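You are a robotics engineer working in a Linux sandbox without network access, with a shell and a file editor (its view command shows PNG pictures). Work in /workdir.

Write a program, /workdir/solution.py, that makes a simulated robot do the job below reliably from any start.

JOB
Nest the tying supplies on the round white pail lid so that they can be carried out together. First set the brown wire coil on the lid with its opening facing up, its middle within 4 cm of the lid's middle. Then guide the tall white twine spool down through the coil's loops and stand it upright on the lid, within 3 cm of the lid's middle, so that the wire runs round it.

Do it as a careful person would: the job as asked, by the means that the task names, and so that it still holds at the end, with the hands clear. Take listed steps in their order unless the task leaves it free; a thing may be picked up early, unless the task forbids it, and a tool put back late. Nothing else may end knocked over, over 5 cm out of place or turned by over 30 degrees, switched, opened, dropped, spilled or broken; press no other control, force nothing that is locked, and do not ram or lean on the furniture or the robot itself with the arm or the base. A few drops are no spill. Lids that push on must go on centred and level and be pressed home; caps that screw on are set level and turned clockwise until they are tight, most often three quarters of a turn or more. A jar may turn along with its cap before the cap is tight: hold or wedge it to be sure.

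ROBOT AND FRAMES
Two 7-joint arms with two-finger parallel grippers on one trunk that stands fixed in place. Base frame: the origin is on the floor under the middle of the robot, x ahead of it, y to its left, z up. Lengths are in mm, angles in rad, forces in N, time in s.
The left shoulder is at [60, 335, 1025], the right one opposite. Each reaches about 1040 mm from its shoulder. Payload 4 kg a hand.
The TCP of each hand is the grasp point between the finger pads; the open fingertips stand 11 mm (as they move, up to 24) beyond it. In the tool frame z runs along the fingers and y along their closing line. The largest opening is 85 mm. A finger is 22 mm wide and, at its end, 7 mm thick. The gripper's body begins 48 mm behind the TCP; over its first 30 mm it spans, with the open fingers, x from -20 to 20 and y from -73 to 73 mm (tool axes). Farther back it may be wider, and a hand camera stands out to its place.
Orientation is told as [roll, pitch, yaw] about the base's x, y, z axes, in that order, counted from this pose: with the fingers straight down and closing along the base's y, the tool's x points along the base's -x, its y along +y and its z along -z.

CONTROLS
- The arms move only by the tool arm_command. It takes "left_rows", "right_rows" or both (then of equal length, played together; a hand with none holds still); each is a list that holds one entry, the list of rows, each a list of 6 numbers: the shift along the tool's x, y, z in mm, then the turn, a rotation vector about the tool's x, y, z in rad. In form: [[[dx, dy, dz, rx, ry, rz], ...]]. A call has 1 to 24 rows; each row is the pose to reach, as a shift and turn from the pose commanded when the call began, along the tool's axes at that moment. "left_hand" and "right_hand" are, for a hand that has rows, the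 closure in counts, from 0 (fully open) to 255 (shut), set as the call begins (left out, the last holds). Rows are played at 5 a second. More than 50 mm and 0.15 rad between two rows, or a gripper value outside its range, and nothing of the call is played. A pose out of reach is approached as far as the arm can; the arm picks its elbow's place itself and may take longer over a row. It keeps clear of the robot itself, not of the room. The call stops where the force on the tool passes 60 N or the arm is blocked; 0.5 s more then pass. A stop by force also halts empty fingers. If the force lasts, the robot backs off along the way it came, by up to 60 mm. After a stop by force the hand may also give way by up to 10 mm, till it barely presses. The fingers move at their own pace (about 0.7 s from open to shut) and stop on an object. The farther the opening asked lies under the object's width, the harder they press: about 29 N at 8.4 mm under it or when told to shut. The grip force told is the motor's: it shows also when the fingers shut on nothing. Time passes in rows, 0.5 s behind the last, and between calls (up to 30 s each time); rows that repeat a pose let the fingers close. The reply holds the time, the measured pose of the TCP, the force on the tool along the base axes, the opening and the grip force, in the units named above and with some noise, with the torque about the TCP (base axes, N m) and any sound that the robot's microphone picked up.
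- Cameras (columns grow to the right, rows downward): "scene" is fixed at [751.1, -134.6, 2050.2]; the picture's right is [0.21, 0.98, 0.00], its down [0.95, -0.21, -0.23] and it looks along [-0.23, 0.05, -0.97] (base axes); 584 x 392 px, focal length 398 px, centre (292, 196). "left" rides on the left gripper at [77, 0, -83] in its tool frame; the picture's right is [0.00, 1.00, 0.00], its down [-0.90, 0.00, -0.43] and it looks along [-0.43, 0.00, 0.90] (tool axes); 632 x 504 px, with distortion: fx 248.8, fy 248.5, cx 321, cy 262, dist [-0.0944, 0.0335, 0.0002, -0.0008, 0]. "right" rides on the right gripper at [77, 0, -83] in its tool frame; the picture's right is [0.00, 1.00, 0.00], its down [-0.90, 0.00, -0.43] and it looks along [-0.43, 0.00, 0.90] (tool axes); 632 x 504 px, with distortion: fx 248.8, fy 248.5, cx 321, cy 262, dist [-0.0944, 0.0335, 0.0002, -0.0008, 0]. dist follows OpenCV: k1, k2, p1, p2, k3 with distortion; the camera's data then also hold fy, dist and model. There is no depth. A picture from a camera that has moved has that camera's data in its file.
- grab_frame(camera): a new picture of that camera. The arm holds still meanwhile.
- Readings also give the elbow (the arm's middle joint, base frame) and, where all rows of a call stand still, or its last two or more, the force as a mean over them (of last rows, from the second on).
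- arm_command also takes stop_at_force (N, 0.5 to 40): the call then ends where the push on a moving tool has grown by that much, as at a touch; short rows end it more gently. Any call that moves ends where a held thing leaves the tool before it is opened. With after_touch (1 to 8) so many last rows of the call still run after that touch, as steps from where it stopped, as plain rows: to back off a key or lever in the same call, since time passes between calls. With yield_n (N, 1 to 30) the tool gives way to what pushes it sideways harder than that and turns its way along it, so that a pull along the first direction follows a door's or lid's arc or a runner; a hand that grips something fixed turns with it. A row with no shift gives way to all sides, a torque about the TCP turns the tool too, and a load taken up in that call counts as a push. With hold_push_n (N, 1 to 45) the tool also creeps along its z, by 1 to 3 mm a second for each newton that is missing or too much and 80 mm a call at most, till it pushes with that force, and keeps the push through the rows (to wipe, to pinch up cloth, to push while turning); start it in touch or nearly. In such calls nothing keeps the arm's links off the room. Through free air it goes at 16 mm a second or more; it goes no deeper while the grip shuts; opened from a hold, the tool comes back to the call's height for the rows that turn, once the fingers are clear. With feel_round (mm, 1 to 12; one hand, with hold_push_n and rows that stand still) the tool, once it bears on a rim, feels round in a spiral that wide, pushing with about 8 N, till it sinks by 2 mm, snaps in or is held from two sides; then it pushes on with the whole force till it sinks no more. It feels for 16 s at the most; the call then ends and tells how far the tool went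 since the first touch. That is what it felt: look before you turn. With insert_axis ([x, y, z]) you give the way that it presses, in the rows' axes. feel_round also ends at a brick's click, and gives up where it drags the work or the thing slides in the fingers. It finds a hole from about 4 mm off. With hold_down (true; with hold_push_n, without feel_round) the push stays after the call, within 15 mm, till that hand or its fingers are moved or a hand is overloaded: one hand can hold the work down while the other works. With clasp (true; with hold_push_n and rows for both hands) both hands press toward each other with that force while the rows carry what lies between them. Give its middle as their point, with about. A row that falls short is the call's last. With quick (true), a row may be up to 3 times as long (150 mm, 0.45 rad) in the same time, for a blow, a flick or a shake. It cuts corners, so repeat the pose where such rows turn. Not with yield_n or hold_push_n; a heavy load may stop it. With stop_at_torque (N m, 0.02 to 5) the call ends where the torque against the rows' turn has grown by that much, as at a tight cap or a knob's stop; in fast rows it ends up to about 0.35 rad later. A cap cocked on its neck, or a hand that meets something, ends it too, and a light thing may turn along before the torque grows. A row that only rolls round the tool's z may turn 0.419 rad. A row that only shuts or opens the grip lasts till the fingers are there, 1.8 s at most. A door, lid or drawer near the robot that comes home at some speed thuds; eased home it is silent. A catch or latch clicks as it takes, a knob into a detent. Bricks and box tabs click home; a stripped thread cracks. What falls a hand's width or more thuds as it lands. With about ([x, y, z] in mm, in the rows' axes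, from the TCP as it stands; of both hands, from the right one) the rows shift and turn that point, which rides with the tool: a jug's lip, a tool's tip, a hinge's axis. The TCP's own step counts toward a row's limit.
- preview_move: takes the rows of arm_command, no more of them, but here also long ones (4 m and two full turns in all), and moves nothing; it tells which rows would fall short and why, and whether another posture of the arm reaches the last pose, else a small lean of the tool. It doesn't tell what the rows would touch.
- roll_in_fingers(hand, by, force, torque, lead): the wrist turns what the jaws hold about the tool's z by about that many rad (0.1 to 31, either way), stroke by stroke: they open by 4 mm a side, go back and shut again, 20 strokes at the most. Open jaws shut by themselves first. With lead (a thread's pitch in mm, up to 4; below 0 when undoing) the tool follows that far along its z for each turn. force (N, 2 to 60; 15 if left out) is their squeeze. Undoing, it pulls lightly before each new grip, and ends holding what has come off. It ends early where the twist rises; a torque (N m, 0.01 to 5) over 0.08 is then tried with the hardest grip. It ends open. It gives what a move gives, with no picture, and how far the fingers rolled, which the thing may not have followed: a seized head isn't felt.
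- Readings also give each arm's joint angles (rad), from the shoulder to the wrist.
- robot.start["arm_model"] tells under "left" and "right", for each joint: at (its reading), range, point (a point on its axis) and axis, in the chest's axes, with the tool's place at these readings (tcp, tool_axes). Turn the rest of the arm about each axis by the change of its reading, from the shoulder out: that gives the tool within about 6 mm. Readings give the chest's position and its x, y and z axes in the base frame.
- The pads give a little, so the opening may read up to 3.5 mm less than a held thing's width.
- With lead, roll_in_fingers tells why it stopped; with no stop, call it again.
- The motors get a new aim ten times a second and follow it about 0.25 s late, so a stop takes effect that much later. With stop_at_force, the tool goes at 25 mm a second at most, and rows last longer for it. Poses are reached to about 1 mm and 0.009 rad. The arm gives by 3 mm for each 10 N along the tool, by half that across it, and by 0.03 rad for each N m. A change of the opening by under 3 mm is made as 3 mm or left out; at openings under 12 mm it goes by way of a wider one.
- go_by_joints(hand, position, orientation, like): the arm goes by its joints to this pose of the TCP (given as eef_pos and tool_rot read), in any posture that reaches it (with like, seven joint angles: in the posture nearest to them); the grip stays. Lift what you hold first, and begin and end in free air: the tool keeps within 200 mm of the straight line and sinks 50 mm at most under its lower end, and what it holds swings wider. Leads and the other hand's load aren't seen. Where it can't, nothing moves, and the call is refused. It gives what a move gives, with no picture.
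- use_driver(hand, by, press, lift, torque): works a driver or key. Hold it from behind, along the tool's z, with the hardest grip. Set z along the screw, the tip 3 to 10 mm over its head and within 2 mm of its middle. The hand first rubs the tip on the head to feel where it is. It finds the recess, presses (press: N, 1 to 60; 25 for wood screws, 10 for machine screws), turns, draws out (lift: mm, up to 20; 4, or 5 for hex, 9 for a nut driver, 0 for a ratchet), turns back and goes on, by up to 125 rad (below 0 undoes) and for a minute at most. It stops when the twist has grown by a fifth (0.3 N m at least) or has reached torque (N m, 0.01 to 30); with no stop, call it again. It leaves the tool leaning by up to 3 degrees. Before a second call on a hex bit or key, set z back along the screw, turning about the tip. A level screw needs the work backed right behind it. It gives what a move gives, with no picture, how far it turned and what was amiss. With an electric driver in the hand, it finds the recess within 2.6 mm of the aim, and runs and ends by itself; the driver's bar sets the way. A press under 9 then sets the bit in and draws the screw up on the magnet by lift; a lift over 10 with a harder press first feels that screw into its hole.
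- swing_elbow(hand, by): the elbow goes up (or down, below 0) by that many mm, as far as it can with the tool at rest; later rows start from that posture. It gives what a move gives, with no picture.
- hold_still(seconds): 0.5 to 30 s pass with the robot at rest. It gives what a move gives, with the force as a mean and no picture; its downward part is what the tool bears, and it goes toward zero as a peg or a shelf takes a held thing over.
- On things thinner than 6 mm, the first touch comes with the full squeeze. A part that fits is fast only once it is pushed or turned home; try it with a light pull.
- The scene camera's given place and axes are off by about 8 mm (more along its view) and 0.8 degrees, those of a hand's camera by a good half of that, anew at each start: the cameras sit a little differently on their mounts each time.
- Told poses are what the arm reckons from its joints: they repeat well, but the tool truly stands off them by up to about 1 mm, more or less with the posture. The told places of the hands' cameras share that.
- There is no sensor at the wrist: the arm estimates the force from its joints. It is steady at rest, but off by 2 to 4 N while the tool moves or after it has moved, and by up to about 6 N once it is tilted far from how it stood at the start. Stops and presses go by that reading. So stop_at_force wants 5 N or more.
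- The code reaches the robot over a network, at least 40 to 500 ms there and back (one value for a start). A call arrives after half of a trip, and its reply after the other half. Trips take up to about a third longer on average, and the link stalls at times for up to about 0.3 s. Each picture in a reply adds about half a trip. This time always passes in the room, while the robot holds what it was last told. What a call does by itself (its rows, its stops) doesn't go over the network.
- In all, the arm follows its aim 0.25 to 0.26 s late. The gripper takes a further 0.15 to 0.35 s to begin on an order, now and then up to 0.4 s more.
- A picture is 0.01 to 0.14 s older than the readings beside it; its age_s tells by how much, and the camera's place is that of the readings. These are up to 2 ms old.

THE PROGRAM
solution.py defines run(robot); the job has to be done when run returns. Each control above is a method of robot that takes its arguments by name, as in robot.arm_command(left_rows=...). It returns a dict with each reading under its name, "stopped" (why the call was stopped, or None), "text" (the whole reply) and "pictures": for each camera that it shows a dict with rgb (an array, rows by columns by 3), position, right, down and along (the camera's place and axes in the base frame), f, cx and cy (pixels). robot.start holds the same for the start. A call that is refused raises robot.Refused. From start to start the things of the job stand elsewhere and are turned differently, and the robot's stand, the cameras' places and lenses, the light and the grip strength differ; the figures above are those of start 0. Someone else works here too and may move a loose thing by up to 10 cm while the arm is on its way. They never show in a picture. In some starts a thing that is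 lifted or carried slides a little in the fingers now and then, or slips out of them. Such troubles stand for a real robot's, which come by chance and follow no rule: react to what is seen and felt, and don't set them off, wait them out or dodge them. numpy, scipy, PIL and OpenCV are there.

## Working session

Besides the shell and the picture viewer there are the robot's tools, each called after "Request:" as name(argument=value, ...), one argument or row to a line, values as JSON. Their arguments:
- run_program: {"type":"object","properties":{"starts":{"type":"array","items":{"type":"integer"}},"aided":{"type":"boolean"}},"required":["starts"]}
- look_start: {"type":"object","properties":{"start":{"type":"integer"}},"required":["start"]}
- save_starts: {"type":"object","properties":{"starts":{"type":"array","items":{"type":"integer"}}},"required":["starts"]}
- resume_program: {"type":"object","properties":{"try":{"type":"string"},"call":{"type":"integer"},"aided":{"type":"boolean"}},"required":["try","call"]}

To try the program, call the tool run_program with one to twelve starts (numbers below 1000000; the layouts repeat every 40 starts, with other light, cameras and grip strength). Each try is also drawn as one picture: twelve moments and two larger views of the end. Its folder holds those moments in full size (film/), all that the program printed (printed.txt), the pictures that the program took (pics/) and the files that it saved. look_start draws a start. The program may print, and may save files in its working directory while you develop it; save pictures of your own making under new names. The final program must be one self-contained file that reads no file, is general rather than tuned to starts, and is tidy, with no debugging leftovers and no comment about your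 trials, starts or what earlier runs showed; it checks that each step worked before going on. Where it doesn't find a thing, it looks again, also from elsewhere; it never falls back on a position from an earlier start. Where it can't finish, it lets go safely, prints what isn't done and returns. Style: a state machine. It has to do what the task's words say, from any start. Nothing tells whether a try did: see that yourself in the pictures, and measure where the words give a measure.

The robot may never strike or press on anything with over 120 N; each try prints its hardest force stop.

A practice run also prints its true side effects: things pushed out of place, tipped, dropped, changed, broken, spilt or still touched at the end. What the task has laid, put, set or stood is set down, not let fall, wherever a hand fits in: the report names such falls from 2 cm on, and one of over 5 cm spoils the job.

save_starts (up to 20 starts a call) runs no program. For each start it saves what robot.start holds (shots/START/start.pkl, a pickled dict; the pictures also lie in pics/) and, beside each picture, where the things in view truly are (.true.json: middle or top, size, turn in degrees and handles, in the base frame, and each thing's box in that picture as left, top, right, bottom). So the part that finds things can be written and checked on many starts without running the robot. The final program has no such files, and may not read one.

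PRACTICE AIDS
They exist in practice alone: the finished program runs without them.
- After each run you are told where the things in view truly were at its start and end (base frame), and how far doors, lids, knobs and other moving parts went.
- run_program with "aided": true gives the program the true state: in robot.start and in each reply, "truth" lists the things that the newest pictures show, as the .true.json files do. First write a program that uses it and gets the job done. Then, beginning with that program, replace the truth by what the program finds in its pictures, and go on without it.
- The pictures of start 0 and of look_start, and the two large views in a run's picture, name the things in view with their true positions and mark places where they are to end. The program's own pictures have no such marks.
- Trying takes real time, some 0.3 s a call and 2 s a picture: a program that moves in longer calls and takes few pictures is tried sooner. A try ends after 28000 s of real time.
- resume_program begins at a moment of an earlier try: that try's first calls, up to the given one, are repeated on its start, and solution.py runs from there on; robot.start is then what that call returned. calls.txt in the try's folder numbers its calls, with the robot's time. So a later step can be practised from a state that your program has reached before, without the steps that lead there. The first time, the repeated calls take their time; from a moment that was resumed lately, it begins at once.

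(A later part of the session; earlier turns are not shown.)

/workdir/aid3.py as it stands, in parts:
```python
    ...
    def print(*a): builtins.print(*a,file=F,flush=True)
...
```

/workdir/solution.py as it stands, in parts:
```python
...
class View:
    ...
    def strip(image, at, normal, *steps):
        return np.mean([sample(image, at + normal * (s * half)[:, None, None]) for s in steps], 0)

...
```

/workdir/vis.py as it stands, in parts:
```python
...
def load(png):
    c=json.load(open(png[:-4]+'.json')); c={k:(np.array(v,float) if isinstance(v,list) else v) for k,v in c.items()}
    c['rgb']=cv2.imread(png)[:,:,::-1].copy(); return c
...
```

Request:
run_program(
  starts=[30,31,32,33,34,35,36,37,38,39],
)

```text
start 30: the program ran to its end; ended at 162 s after 55 calls; force stops 0; side effects: none; picture: runs/032_start30/film.png
truly, at the start (base frame, mm): wire coil middle [425.0, -511.0, 933.0], turned -61.0 degrees; pail lid middle [385.0, 102.0, 872.0], turned 170.0 degrees; twine spool middle [481.0, 299.0, 947.0], turned -20.0 degrees; glass stirring rod middle [595.0, 227.0, 864.0], turned 179.0 degrees; fuel beaker middle [662.0, 56.0, 908.0], turned -93.0 degrees; catch beaker middle [766.0, 141.0, 908.0], turned -93.0 degrees; lye beaker middle [643.0, -143.0, 895.0], turned -93.0 degrees; tag roll middle [647.0, 377.0, 885.0], turned 177.0 degrees; oil beaker middle [747.0, -58.0, 908.0], turned -93.0 degrees
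truly, at the end (base frame, mm): wire coil middle [384.0, 106.0, 956.0], turned -76.0 degrees; pail lid middle [385.0, 102.0, 872.0], turned 170.0 degrees; twine spool middle [385.0, 101.0, 971.0], turned -21.0 degrees; lye beaker middle [643.0, -143.0, 895.0], turned -93.0 degrees; tag roll middle [647.0, 377.0, 885.0], turned 177.0 degrees; glass stirring rod middle [595.0, 227.0, 864.0], turned 179.0 degrees
truly, parts that move: acidity meter switch slides from 0 (shut) to 12 (open) mm: -0 at the start, -0 to -0 on the way, -0 at the end; label printer print key slides from 0 (shut) to 5 (open) mm: -0 at the start, -0 to -0 on the way, -0 at the end; bench scale tare key slides from 0 (shut) to 5 (open) mm: -0 at the start, -0 to -0 on the way, -0 at the end
Done: the coil lies on the lid and the spool stands inside it.

start 31: the program ran to its end; ended at 134 s after 54 calls; force stops 0; side effects: none; picture: runs/032_start31/film.png
truly, at the start (base frame, mm): wire coil middle [751.0, -436.0, 933.0], turned 28.0 degrees; pail lid middle [682.0, 56.0, 872.0], turned 89.0 degrees; twine spool middle [601.0, 437.0, 947.0], turned -118.0 degrees
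truly, at the end (base frame, mm): wire coil middle [683.0, 55.0, 956.0], turned 73.0 degrees; pail lid middle [682.0, 56.0, 872.0], turned 89.0 degrees; twine spool middle [682.0, 54.0, 971.0], turned -118.0 degrees; tag roll middle [846.0, 401.0, 885.0], turned -175.0 degrees; glass stirring rod middle [816.0, 245.0, 864.0], turned -173.0 degrees; acidity meter switch middle [829.0, 578.0, 886.0], slid to -0.0 (shut 0.0, open 12.0); lye beaker middle [915.0, -114.0, 895.0], turned -85.0 degrees
truly, parts that move: acidity meter switch slides from 0 (shut) to 12 (open) mm: -0 at the start, -0 to -0 on the way, -0 at the end; tube spinner switch turns from 0 (shut) to 70 (open) degrees: 0 at the start, 0 to 0 on the way, 0 at the end; stirrer hotplate stir switch turns from 0 (shut) to 70 (open) degrees: 0 at the start, 0 to 0 on the way, 0 at the end; flow cup cock turns from 0 (shut) to 90 (open) degrees: -0 at the start, -0 to -0 on the way, -0 at the end; stirrer hotplate heat dial turns from 0 (shut) to 140 (open) degrees: 0 at the start, 0 to 0 on the way, 0 at the end; label printer print key slides from 0 (shut) to 5 (open) mm: -0 at the start, -0 to -0 on the way, -0 at the end
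Done: the coil lies on the lid and the spool stands inside it.

start 32: the program ran to its end; ended at 150 s after 54 calls; force stops 0; side effects: none; picture: runs/032_start32/film.png
truly, at the start (base frame, mm): wire coil middle [426.0, -504.0, 933.0], turned -52.0 degrees; pail lid middle [446.0, 71.0, 872.0], turned 87.0 degrees; twine spool middle [580.0, 338.0, 947.0], turned 112.0 degrees; glass stirring rod middle [644.0, 203.0, 864.0], turned 176.0 degrees; fuel beaker middle [700.0, 28.0, 908.0], turned -96.0 degrees; tag roll middle [705.0, 350.0, 885.0], turned 174.0 degrees; catch beaker middle [809.0, 107.0, 908.0], turned -96.0 degrees; lye beaker middle [669.0, -170.0, 895.0], turned -96.0 degrees
truly, at the end (base frame, mm): wire coil middle [446.0, 71.0, 956.0], turned -68.0 degrees; pail lid middle [446.0, 71.0, 872.0], turned 87.0 degrees; twine spool middle [447.0, 71.0, 971.0], turned 112.0 degrees; lye beaker middle [669.0, -170.0, 895.0], turned -96.0 degrees; magnetic stir bar middle [679.0, -261.0, 864.0], turned -106.0 degrees; glass stirring rod middle [644.0, 203.0, 864.0], turned 176.0 degrees; tag roll middle [705.0, 350.0, 885.0], turned 174.0 degrees
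truly, parts that move: acidity meter switch slides from 0 (shut) to 12 (open) mm: -0 at the start, -0 to -0 on the way, -0 at the end; bench scale tare key slides from 0 (shut) to 5 (open) mm: -0 at the start, -0 to -0 on the way, -0 at the end; label printer print key slides from 0 (shut) to 5 (open) mm: -0 at the start, -0 to -0 on the way, -0 at the end
Done: the coil lies on the lid and the spool stands inside it.

start 33: the program ran to its end; ended at 141 s after 50 calls; force stops 0; side effects: none; picture: runs/032_start33/film.png
truly, at the start (base frame, mm): wire coil middle [487.0, -537.0, 933.0], turned 57.0 degrees; pail lid middle [467.0, -130.0, 872.0], turned 4.0 degrees; twine spool middle [406.0, 358.0, 947.0], turned -11.0 degrees; glass stirring rod middle [584.0, 130.0, 864.0], turned -179.0 degrees; fuel beaker middle [656.0, -39.0, 908.0], turned -91.0 degrees; tag roll middle [632.0, 282.0, 885.0], turned 179.0 degrees; lye beaker middle [643.0, -239.0, 895.0], turned -91.0 degrees; catch beaker middle [758.0, 49.0, 908.0], turned -91.0 degrees; magnetic stir bar middle [661.0, -329.0, 864.0], turned -101.0 degrees; methanol beaker middle [731.0, -340.0, 908.0], turned -91.0 degrees; oil beaker middle [744.0, -150.0, 908.0], turned -91.0 degrees
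truly, at the end (base frame, mm): wire coil middle [465.0, -127.0, 957.0], turned 73.0 degrees; pail lid middle [467.0, -130.0, 872.0], turned 4.0 degrees; twine spool middle [468.0, -136.0, 971.0], turned 4.0 degrees; glass stirring rod middle [584.0, 130.0, 864.0], turned -179.0 degrees; tag roll middle [632.0, 282.0, 885.0], turned 179.0 degrees; lye beaker middle [643.0, -239.0, 895.0], turned -91.0 degrees; magnetic stir bar middle [661.0, -329.0, 864.0], turned -101.0 degrees; fuel beaker middle [656.0, -39.0, 908.0], turned -91.0 degrees; methanol beaker middle [731.0, -340.0, 908.0], turned -91.0 degrees
truly, parts that move: burette stopcock turns from 0 (shut) to 90 (open) degrees: -0 at the start, -0 to -0 on the way, -0 at the end; stirrer hotplate heat dial turns from 0 (shut) to 140 (open) degrees: 0 at the start, 0 to 0 on the way, 0 at the end; tube spinner switch turns from 0 (shut) to 70 (open) degrees: 0 at the start, 0 to 0 on the way, 0 at the end; stirrer hotplate stir switch turns from 0 (shut) to 70 (open) degrees: 0 at the start, 0 to 0 on the way, 0 at the end; flow cup cock turns from 0 (shut) to 90 (open) degrees: -0 at the start, -0 to -0 on the way, -0 at the end; label printer print key slides from 0 (shut) to 5 (open) mm: -0 at the start, -0 to -0 on the way, -0 at the end; acidity meter switch slides from 0 (shut) to 12 (open) mm: -0 at the start, -0 to -0 on the way, -0 at the end; bench scale tare key slides from 0 (shut) to 5 (open) mm: -0 at the start, -0 to -0 on the way, -0 at the end
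Done: the coil lies on the lid and the spool stands inside it.

start 34: the program ran to its end; ended at 148 s after 51 calls; force stops 0; side effects: none; picture: runs/032_start34/film.png
truly, at the start (base frame, mm): wire coil middle [407.0, -306.0, 933.0], turned -94.0 degrees; pail lid middle [409.0, 57.0, 872.0], turned 153.0 degrees; twine spool middle [359.0, 333.0, 947.0], turned 98.0 degrees; lye beaker middle [624.0, -201.0, 895.0], turned -95.0 degrees; magnetic stir bar middle [636.0, -292.0, 864.0], turned -105.0 degrees; fuel beaker middle [653.0, -3.0, 908.0], turned -95.0 degrees; methanol beaker middle [704.0, -309.0, 908.0], turned -95.0 degrees; oil beaker middle [733.0, -121.0, 908.0], turned -95.0 degrees; glass stirring rod middle [595.0, 171.0, 864.0], turned 177.0 degrees; stirrer hotplate stir switch middle [812.0, -224.0, 898.0], turned to 0.0 degrees (shut 0.0, open 70.0); stirrer hotplate heat dial middle [803.0, -313.0, 898.0], turned to 0.0 degrees (shut 0.0, open 140.0)
truly, at the end (base frame, mm): wire coil middle [407.0, 61.0, 956.0], turned -95.0 degrees; pail lid middle [409.0, 57.0, 872.0], turned 153.0 degrees; twine spool middle [408.0, 57.0, 971.0], turned 98.0 degrees; lye beaker middle [624.0, -201.0, 895.0], turned -95.0 degrees; tag roll middle [654.0, 319.0, 885.0], turned 175.0 degrees; magnetic stir bar middle [636.0, -292.0, 864.0], turned -105.0 degrees; glass stirring rod middle [595.0, 171.0, 864.0], turned 177.0 degrees
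truly, parts that move: stirrer hotplate stir switch turns from 0 (shut) to 70 (open) degrees: 0 at the start, 0 to 0 on the way, 0 at the end; stirrer hotplate heat dial turns from 0 (shut) to 140 (open) degrees: 0 at the start, 0 to 0 on the way, 0 at the end; acidity meter switch slides from 0 (shut) to 12 (open) mm: -0 at the start, -0 to -0 on the way, -0 at the end
Done: the coil lies on the lid and the spool stands inside it.

start 35: the program ran to its end; ended at 162 s after 50 calls; force stops 0; side effects: none; picture: runs/032_start35/film.png
truly, at the start (base frame, mm): wire coil middle [474.0, -207.0, 933.0], turned 146.0 degrees; pail lid middle [435.0, 163.0, 872.0], turned -155.0 degrees; twine spool middle [454.0, 522.0, 947.0], turned 48.0 degrees; lye beaker middle [684.0, -31.0, 895.0], turned -85.0 degrees; glass stirring rod middle [587.0, 329.0, 864.0], turned -173.0 degrees; tag roll middle [618.0, 485.0, 885.0], turned -175.0 degrees; fuel beaker middle [677.0, 169.0, 908.0], turned -85.0 degrees; magnetic stir bar middle [712.0, -119.0, 864.0], turned -95.0 degrees
truly, at the end (base frame, mm): wire coil middle [434.0, 166.0, 956.0], turned 101.0 degrees; pail lid middle [435.0, 163.0, 872.0], turned -155.0 degrees; twine spool middle [435.0, 161.0, 971.0], turned 48.0 degrees; tag roll middle [618.0, 485.0, 885.0], turned -175.0 degrees; glass stirring rod middle [587.0, 329.0, 864.0], turned -173.0 degrees; acidity meter switch middle [602.0, 662.0, 886.0], slid to -0.0 (shut 0.0, open 12.0); lye beaker middle [684.0, -31.0, 895.0], turned -85.0 degrees
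truly, parts that move: acidity meter switch slides from 0 (shut) to 12 (open) mm: -0 at the start, -0 to -0 on the way, -0 at the end; stirrer hotplate stir switch turns from 0 (shut) to 70 (open) degrees: 0 at the start, 0 to 0 on the way, 0 at the end; stirrer hotplate heat dial turns from 0 (shut) to 140 (open) degrees: 0 at the start, 0 to 0 on the way, 0 at the end; label printer print key slides from 0 (shut) to 5 (open) mm: -0 at the start, -0 to -0 on the way, -0 at the end; flow cup cock turns from 0 (shut) to 90 (open) degrees: -0 at the start, -0 to -0 on the way, -0 at the end; bench scale tare key slides from 0 (shut) to 5 (open) mm: -0 at the start, -0 to -0 on the way, -0 at the end
Done: the coil lies on the lid and the spool stands inside it.

start 36: the program ran to its end; ended at 138 s after 54 calls; force stops 0; side effects: none; picture: runs/032_start36/film.png
truly, at the start (base frame, mm): wire coil middle [737.0, -425.0, 933.0], turned 100.0 degrees; pail lid middle [634.0, 16.0, 872.0], turned 18.0 degrees; twine spool middle [590.0, 387.0, 947.0], turned 128.0 degrees
truly, at the end (base frame, mm): wire coil middle [632.0, 16.0, 957.0], turned 130.0 degrees; pail lid middle [634.0, 16.0, 872.0], turned 18.0 degrees; twine spool middle [633.0, 13.0, 971.0], turned 99.0 degrees; glass stirring rod middle [798.0, 263.0, 864.0], turned -177.0 degrees; tag roll middle [840.0, 417.0, 885.0], turned -179.0 degrees; lye beaker middle [871.0, -103.0, 895.0], turned -89.0 degrees
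truly, parts that move: stirrer hotplate heat dial turns from 0 (shut) to 140 (open) degrees: 0 at the start, 0 to 0 on the way, 0 at the end; stirrer hotplate stir switch turns from 0 (shut) to 70 (open) degrees: 0 at the start, 0 to 0 on the way, 0 at the end; acidity meter switch slides from 0 (shut) to 12 (open) mm: -0 at the start, -0 to -0 on the way, -0 at the end
Done: the coil lies on the lid and the spool stands inside it.

start 37: the program ran to its end; ended at 121 s after 52 calls; force stops 0; side effects: none; picture: runs/032_start37/film.png
truly, at the start (base frame, mm): wire coil middle [633.0, -473.0, 933.0], turned -28.0 degrees; pail lid middle [625.0, 94.0, 872.0], turned -84.0 degrees; twine spool middle [638.0, 456.0, 947.0], turned -21.0 degrees; lye beaker middle [835.0, -93.0, 895.0], turned -93.0 degrees
truly, at the end (base frame, mm): wire coil middle [624.0, 97.0, 956.0], turned 62.0 degrees; pail lid middle [625.0, 94.0, 872.0], turned -84.0 degrees; twine spool middle [629.0, 93.0, 972.0], turned -21.0 degrees; glass stirring rod middle [788.0, 277.0, 864.0], turned 179.0 degrees; tag roll middle [840.0, 427.0, 885.0], turned 177.0 degrees; lye beaker middle [835.0, -93.0, 895.0], turned -93.0 degrees; magnetic stir bar middle [850.0, -184.0, 864.0], turned -103.0 degrees
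truly, parts that move: stirrer hotplate stir switch turns from 0 (shut) to 70 (open) degrees: 0 at the start, 0 to 0 on the way, 0 at the end; stirrer hotplate heat dial turns from 0 (shut) to 140 (open) degrees: 0 at the start, 0 to 0 on the way, 0 at the end; flow cup cock turns from 0 (shut) to 90 (open) degrees: -0 at the start, -0 to -0 on the way, -0 at the end; label printer print key slides from 0 (shut) to 5 (open) mm: -0 at the start, -0 to -0 on the way, -0 at the end; acidity meter switch slides from 0 (shut) to 12 (open) mm: -0 at the start, -0 to -0 on the way, -0 at the end; bench scale tare key slides from 0 (shut) to 5 (open) mm: -0 at the start, -0 to -0 on the way, -0 at the end
Done: the coil lies on the lid and the spool stands inside it.

start 38: the program ran to its end; ended at 124 s after 52 calls; force stops 0; side effects: none; picture: runs/032_start38/film.png
truly, at the start (base frame, mm): wire coil middle [512.0, -493.0, 933.0], turned 11.0 degrees; pail lid middle [497.0, 76.0, 872.0], turned 162.0 degrees; twine spool middle [635.0, 351.0, 947.0], turned 67.0 degrees; lye beaker middle [697.0, -224.0, 895.0], turned -97.0 degrees; magnetic stir bar middle [706.0, -316.0, 864.0], turned -107.0 degrees; glass stirring rod middle [676.0, 149.0, 864.0], turned 175.0 degrees; fuel beaker middle [730.0, -27.0, 908.0], turned -97.0 degrees; methanol beaker middle [774.0, -334.0, 908.0], turned -97.0 degrees
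truly, at the end (base frame, mm): wire coil middle [498.0, 80.0, 956.0], turned 86.0 degrees; pail lid middle [497.0, 76.0, 872.0], turned 162.0 degrees; twine spool middle [497.0, 76.0, 971.0], turned 67.0 degrees; lye beaker middle [697.0, -224.0, 895.0], turned -97.0 degrees; magnetic stir bar middle [706.0, -316.0, 864.0], turned -107.0 degrees; tag roll middle [739.0, 295.0, 885.0], turned 173.0 degrees; fuel beaker middle [730.0, -27.0, 908.0], turned -97.0 degrees
truly, parts that move: acidity meter switch slides from 0 (shut) to 12 (open) mm: -0 at the start, -0 to -0 on the way, -0 at the end; stirrer hotplate heat dial turns from 0 (shut) to 140 (open) degrees: 0 at the start, 0 to 0 on the way, 0 at the end; tube spinner switch turns from 0 (shut) to 70 (open) degrees: 0 at the start, 0 to 0 on the way, 0 at the end; stirrer hotplate stir switch turns from 0 (shut) to 70 (open) degrees: 0 at the start, 0 to 0 on the way, 0 at the end; flow cup cock turns from 0 (shut) to 90 (open) degrees: -0 at the start, -0 to -0 on the way, -0 at the end; label printer print key slides from 0 (shut) to 5 (open) mm: -0 at the start, -0 to -0 on the way, -0 at the end; bench scale tare key slides from 0 (shut) to 5 (open) mm: -0 at the start, -0 to -0 on the way, -0 at the end
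Done: the coil lies on the lid and the spool stands inside it.

start 39: the program ran to its end; ended at 260 s after 109 calls; force stops 0; side effects: none; picture: runs/032_start39/film.png
truly, at the start (base frame, mm): wire coil middle [557.0, -331.0, 933.0], turned 122.0 degrees; pail lid middle [421.0, 82.0, 872.0], turned 54.0 degrees; twine spool middle [434.0, 426.0, 947.0], turned -100.0 degrees; lye beaker middle [668.0, -11.0, 895.0], turned -83.0 degrees; glass stirring rod middle [562.0, 347.0, 864.0], turned -171.0 degrees; fuel beaker middle [655.0, 189.0, 908.0], turned -83.0 degrees; magnetic stir bar middle [699.0, -98.0, 864.0], turned -93.0 degrees
truly, at the end (base frame, mm): wire coil middle [421.0, 83.0, 957.0], turned 107.0 degrees; pail lid middle [421.0, 82.0, 872.0], turned 54.0 degrees; twine spool middle [418.0, 78.0, 972.0], turned -123.0 degrees; glass stirring rod middle [562.0, 347.0, 864.0], turned -171.0 degrees; tag roll middle [589.0, 503.0, 885.0], turned -173.0 degrees; fuel beaker middle [655.0, 189.0, 908.0], turned -83.0 degrees
truly, parts that move: burette stopcock turns from 0 (shut) to 90 (open) degrees: -0 at the start, -0 to -0 on the way, -0 at the end; stirrer hotplate heat dial turns from 0 (shut) to 140 (open) degrees: 0 at the start, 0 to 0 on the way, 0 at the end; stirrer hotplate stir switch turns from 0 (shut) to 70 (open) degrees: 0 at the start, 0 to 0 on the way, 0 at the end; flow cup cock turns from 0 (shut) to 90 (open) degrees: -0 at the start, -0 to -0 on the way, -0 at the end; label printer print key slides from 0 (shut) to 5 (open) mm: -0 at the start, -0 to -0 on the way, -0 at the end; acidity meter switch slides from 0 (shut) to 12 (open) mm: -0 at the start, -0 to -0 on the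 way, -0 at the end; bench scale tare key slides from 0 (shut) to 5 (open) mm: -0 at the start, -0 to -0 on the way, -0 at the end
Done: the coil lies on the lid and the spool stands inside it.
```

```bash
cd /workdir; python3 - <<'E'
from PIL import Image
M=Image.new('RGB',(1250,500))
for k,s in enumerate(range(30,40)):
    im=Image.open(f'runs/032_start{s}/film.png').convert('RGB').crop((835,610,1085,860)); M.paste(im,(k%5*250,k//5*250))
M.save('a.png')
E
awk '{printf "%s:%s:%s ", $1,int($2),substr($4,1,2)}' runs/032_start39/calls.txt; echo; python3 - <<'E'
import glob,json
for f in sorted(glob.glob('/workdir/runs/032_start39/pics/*.json'))[12:]:
    print(f[-14:-5].strip('/'),[round(x) for x in json.load(open(f))['position']],end='; ')
E
```

```text
1:6:go 2:7:gr 3:14:go 4:14:gr 5:23:go 6:23:gr 7:31:go 8:41:go 9:43:ar 10:44:gr 11:45:ar 12:45:gr 13:47:ar 14:50:ar 15:52:ar 16:54:ar 17:54:gr 18:59:ar 19:59:gr 20:61:ar 21:63:ar 22:65:ar 23:68:ar 24:69:ar 25:71:ar 26:76:go 27:76:gr 28:84:go 29:84:gr 30:90:go 31:92:ar 32:92:gr 33:94:ar 34:94:gr 35:97:ar 36:99:ar 37:100:ar 38:100:gr 39:102:ar 40:103:ar 41:105:ar 42:105:gr 43:107:ar 44:110:ar 45:121:go 46:121:gr 47:122:gr 48:122:gr 49:129:go 50:129:gr 51:138:go 52:140:ar 53:140:gr 54:142:ar 55:142:gr 56:145:ar 57:147:ar 58:149:ar 59:150:ar 60:151:ar 61:151:gr 62:153:ar 63:156:ar 64:158:go 65:158:gr 66:159:gr 67:159:gr 68:166:go 69:166:gr 70:175:go 71:177:ar 72:177:gr 73:178:ar 74:178:gr 75:182:ar 76:183:ar 77:185:ar 78:185:gr 79:186:ar 80:188:ar 81:190:ar 82:191:ar 83:194:ar 84:196:ar 85:199:go 86:199:gr 87:206:go 88:207:gr 89:214:go 90:216:ar 91:216:gr 92:217:ar 93:218:gr 94:221:ar 95:223:ar 96:224:ar 97:224:gr 98:226:ar 99:227:ar 100:230:ar 101:233:ar 102:233:gr 103:241:ar 104:242:ar 105:244:ar 106:246:ar 107:259:go 108:259:gr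 109:259:gr 
044_left [412, 403, 1206]; 046_left [430, 423, 1154]; 051_right [308, -210, 1238]; 056_right [308, -210, 1238]; 062_right [308, -210, 1238]; 063_right [308, -210, 1238]; 064_left [306, 370, 1237]; 067_left [336, 314, 1256]; 071_left [424, 341, 1205]; 073_left [428, 312, 1154]; 080_right [308, -210, 1238]; 085_right [308, -210, 1238]; 086_right [308, -210, 1238]; 087_left [306, 376, 1237]; 090_left [334, 314, 1257]; 094_left [422, 342, 1205]; 096_left [428, 312, 1153]; 101_right [308, -210, 1238]; 110_right [308, -210, 1238]; 112_left [332, 313, 1256]; 116_left [406, 283, 1205]; 119_left [423, 305, 1154]; 123_right [308, -210, 1238]; 129_right [308, -210, 1238]; 137_right [308, -210, 1238]; 138_right [308, -210, 1238]; 
```

View /workdir/runs/032_start39/film.png

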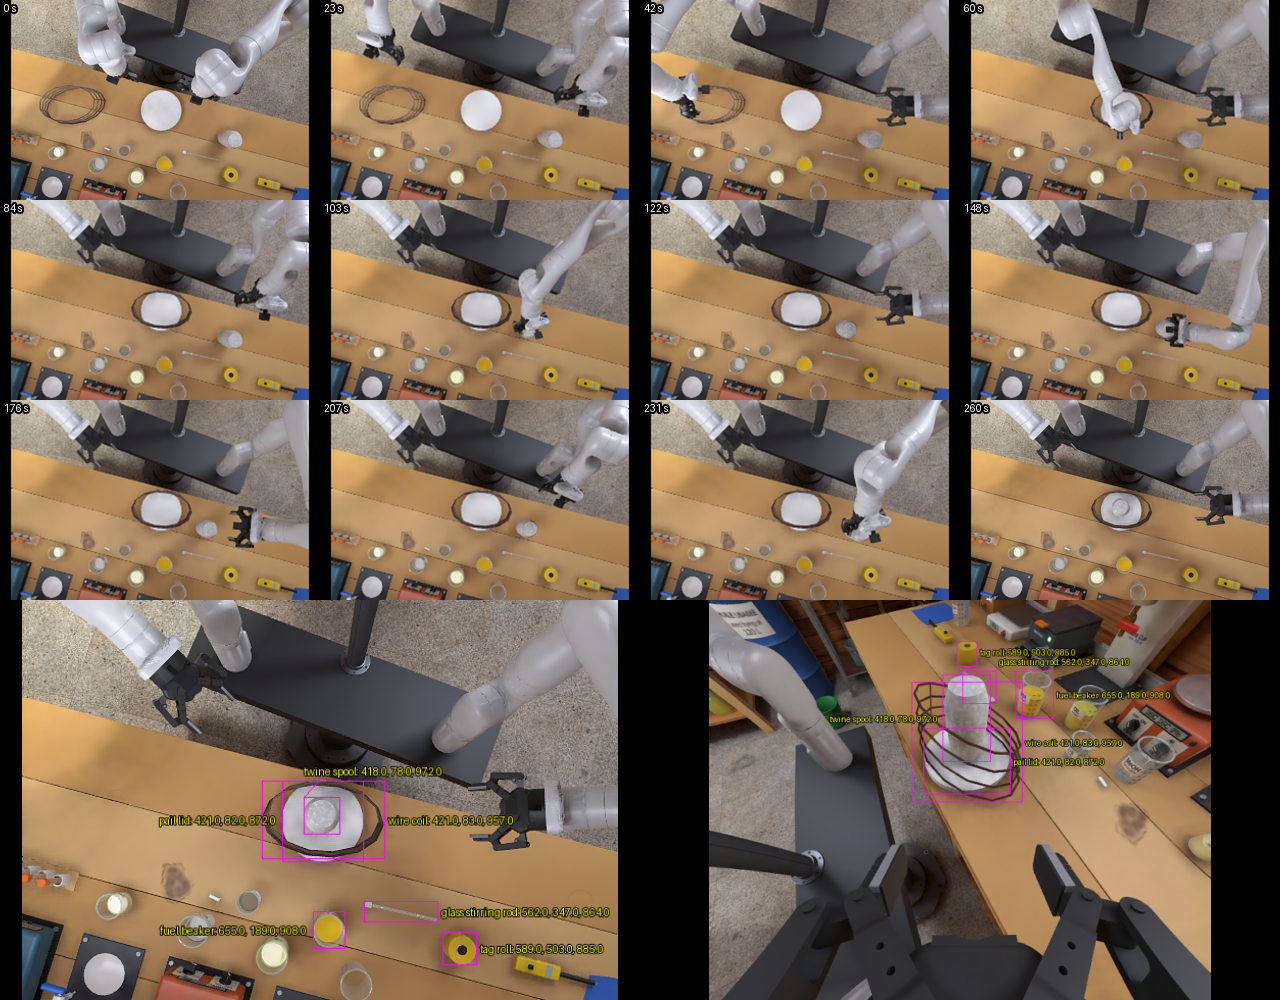

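View /workdir/a.png

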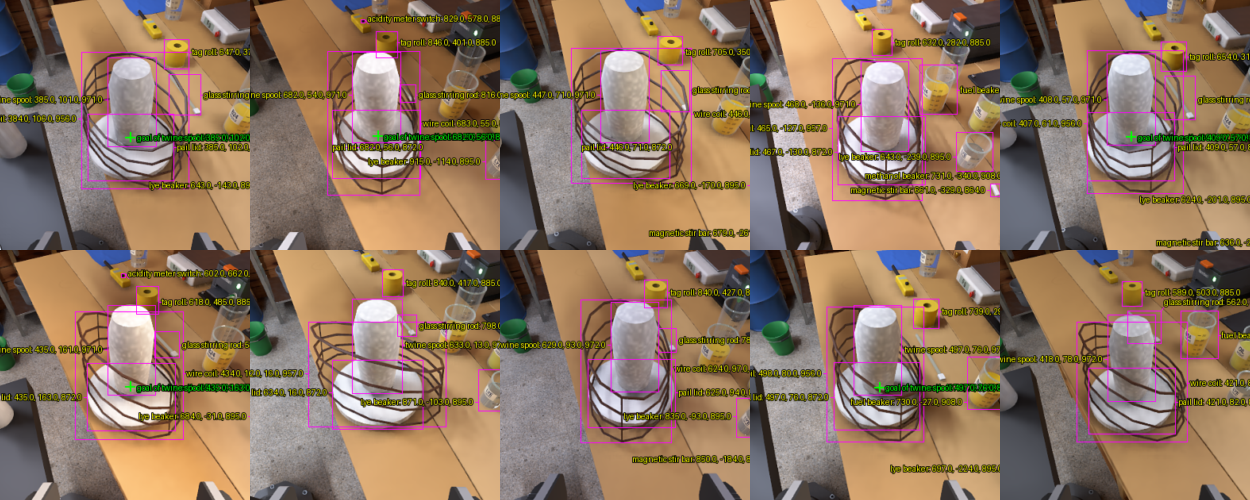

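```bash
cd /workdir && cmp solution.py final_v5.py && echo same && wc solution.py && ls && ls -d */032_start39 2>/dev/null; find . -maxdepth 3 -type d -name '032_start39'
```

```text
same
 1354  7886 65174 solution.py
__pycache__
a.png
aid1.py
aid2.py
aid3.py
b.png
base.py
build.sh
cal1.py
cal2.py
cal3.py
cal4.py
crop.py
dev.py
devlog.py
ed.py
edj.py
ev1.py
ev2.py
ev3.py
ev4.py
ev5.py
ex1.py
ex2.py
exp1.py
faults.py
final_v5.py
fit1.py
fit2.py
fit3.py
lg.sh
m0.png
m1.png
m2.png
mont.py
mounts.pkl
outline.pkl
pics
runs
shots
show.py
slide.py
sm.py
solution.py
src
src_v1
src_v2
src_v3
src_v4
start0
study.py
summ.py
t.py
t1.py
t10.py
t11.py
t12.py
t13.py
t14.py
t15.py
t16.py
t17.py
t18.py
t19.py
t2.py
t20.py
t21.py
t22.py
t23.py
t24.py
t3.py
t4.py
t5.py
t6.py
t7.py
t8.py
t9.py
vis.py
runs/032_start39
./runs/032_start39
```

```bash
cd /workdir && d=$(find . -maxdepth 3 -type d -name '032_start39' | head -1); ls $d; cat $d/printed.txt; cut -c1-220 $d/calls.txt
```

```text
calls.txt
film
film.png
pics
printed.txt
solution.py
Done: the coil lies on the lid and the spool stands inside it.
1 6.8 s go_by_joints
2 7.0 s grab_frame
3 14.4 s go_by_joints
4 14.6 s grab_frame
5 23.3 s go_by_joints
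6 23.4 s grab_frame
7 31.4 s go_by_joints
8 41.9 s go_by_joints
9 43.9 s arm_command
10 44.2 s grab_frame
11 45.6 s arm_command
12 45.8 s grab_frame
13 47.0 s arm_command
14 50.7 s arm_command
15 52.7 s arm_command
16 54.5 s arm_command
17 54.7 s grab_frame
18 59.7 s arm_command
19 59.8 s grab_frame
20 61.3 s arm_command
21 63.9 s arm_command
22 65.7 s arm_command
23 68.2 s arm_command
24 69.8 s arm_command
25 71.7 s arm_command
26 76.3 s go_by_joints
27 76.5 s grab_frame
28 84.1 s go_by_joints
29 84.2 s grab_frame
30 90.8 s go_by_joints
31 92.3 s arm_command
32 92.4 s grab_frame
33 94.0 s arm_command
34 94.1 s grab_frame
35 97.4 s arm_command
36 99.0 s arm_command
37 100.2 s arm_command
38 100.5 s grab_frame
39 102.7 s arm_command
40 103.9 s arm_command
41 105.1 s arm_command
42 105.3 s grab_frame
43 107.5 s arm_command
44 110.2 s arm_command
45 121.6 s go_by_joints
46 121.7 s grab_frame
47 122.1 s grab_frame
48 122.3 s grab_frame
49 129.8 s go_by_joints
50 129.9 s grab_frame
51 138.8 s go_by_joints
52 140.3 s arm_command
53 140.4 s grab_frame
54 142.0 s arm_command
55 142.2 s grab_frame
56 145.5 s arm_command
57 147.8 s arm_command
58 149.1 s arm_command
59 150.3 s arm_command
60 151.6 s arm_command
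61 151.8 s grab_frame
62 153.9 s arm_command
63 156.3 s arm_command
64 158.5 s go_by_joints
65 158.6 s grab_frame
66 159.0 s grab_frame
67 159.3 s grab_frame
68 166.8 s go_by_joints
69 166.9 s grab_frame
70 175.6 s go_by_joints
71 177.0 s arm_command
72 177.2 s grab_frame
73 178.7 s arm_command
74 178.9 s grab_frame
75 182.2 s arm_command
76 183.9 s arm_command
77 185.2 s arm_command
78 185.3 s grab_frame
79 186.5 s arm_command
80 188.1 s arm_command
81 190.5 s arm_command
82 191.8 s arm_command
83 194.1 s arm_command
84 196.5 s arm_command
85 199.0 s go_by_joints
86 199.2 s grab_frame
87 206.7 s go_by_joints
88 207.0 s grab_frame
89 214.7 s go_by_joints
90 216.2 s arm_command
91 216.3 s grab_frame
92 217.9 s arm_command
93 218.1 s grab_frame
94 221.4 s arm_command
95 223.2 s arm_command
96 224.6 s arm_command
97 224.7 s grab_frame
98 226.3 s arm_command
99 227.9 s arm_command
100 230.6 s arm_command
101 233.6 s arm_command
102 233.8 s grab_frame
103 241.3 s arm_command
104 242.5 s arm_command
105 244.2 s arm_command
106 246.8 s arm_command
107 259.1 s go_by_joints
108 259.3 s grab_frame
109 259.6 s grab_frame
```

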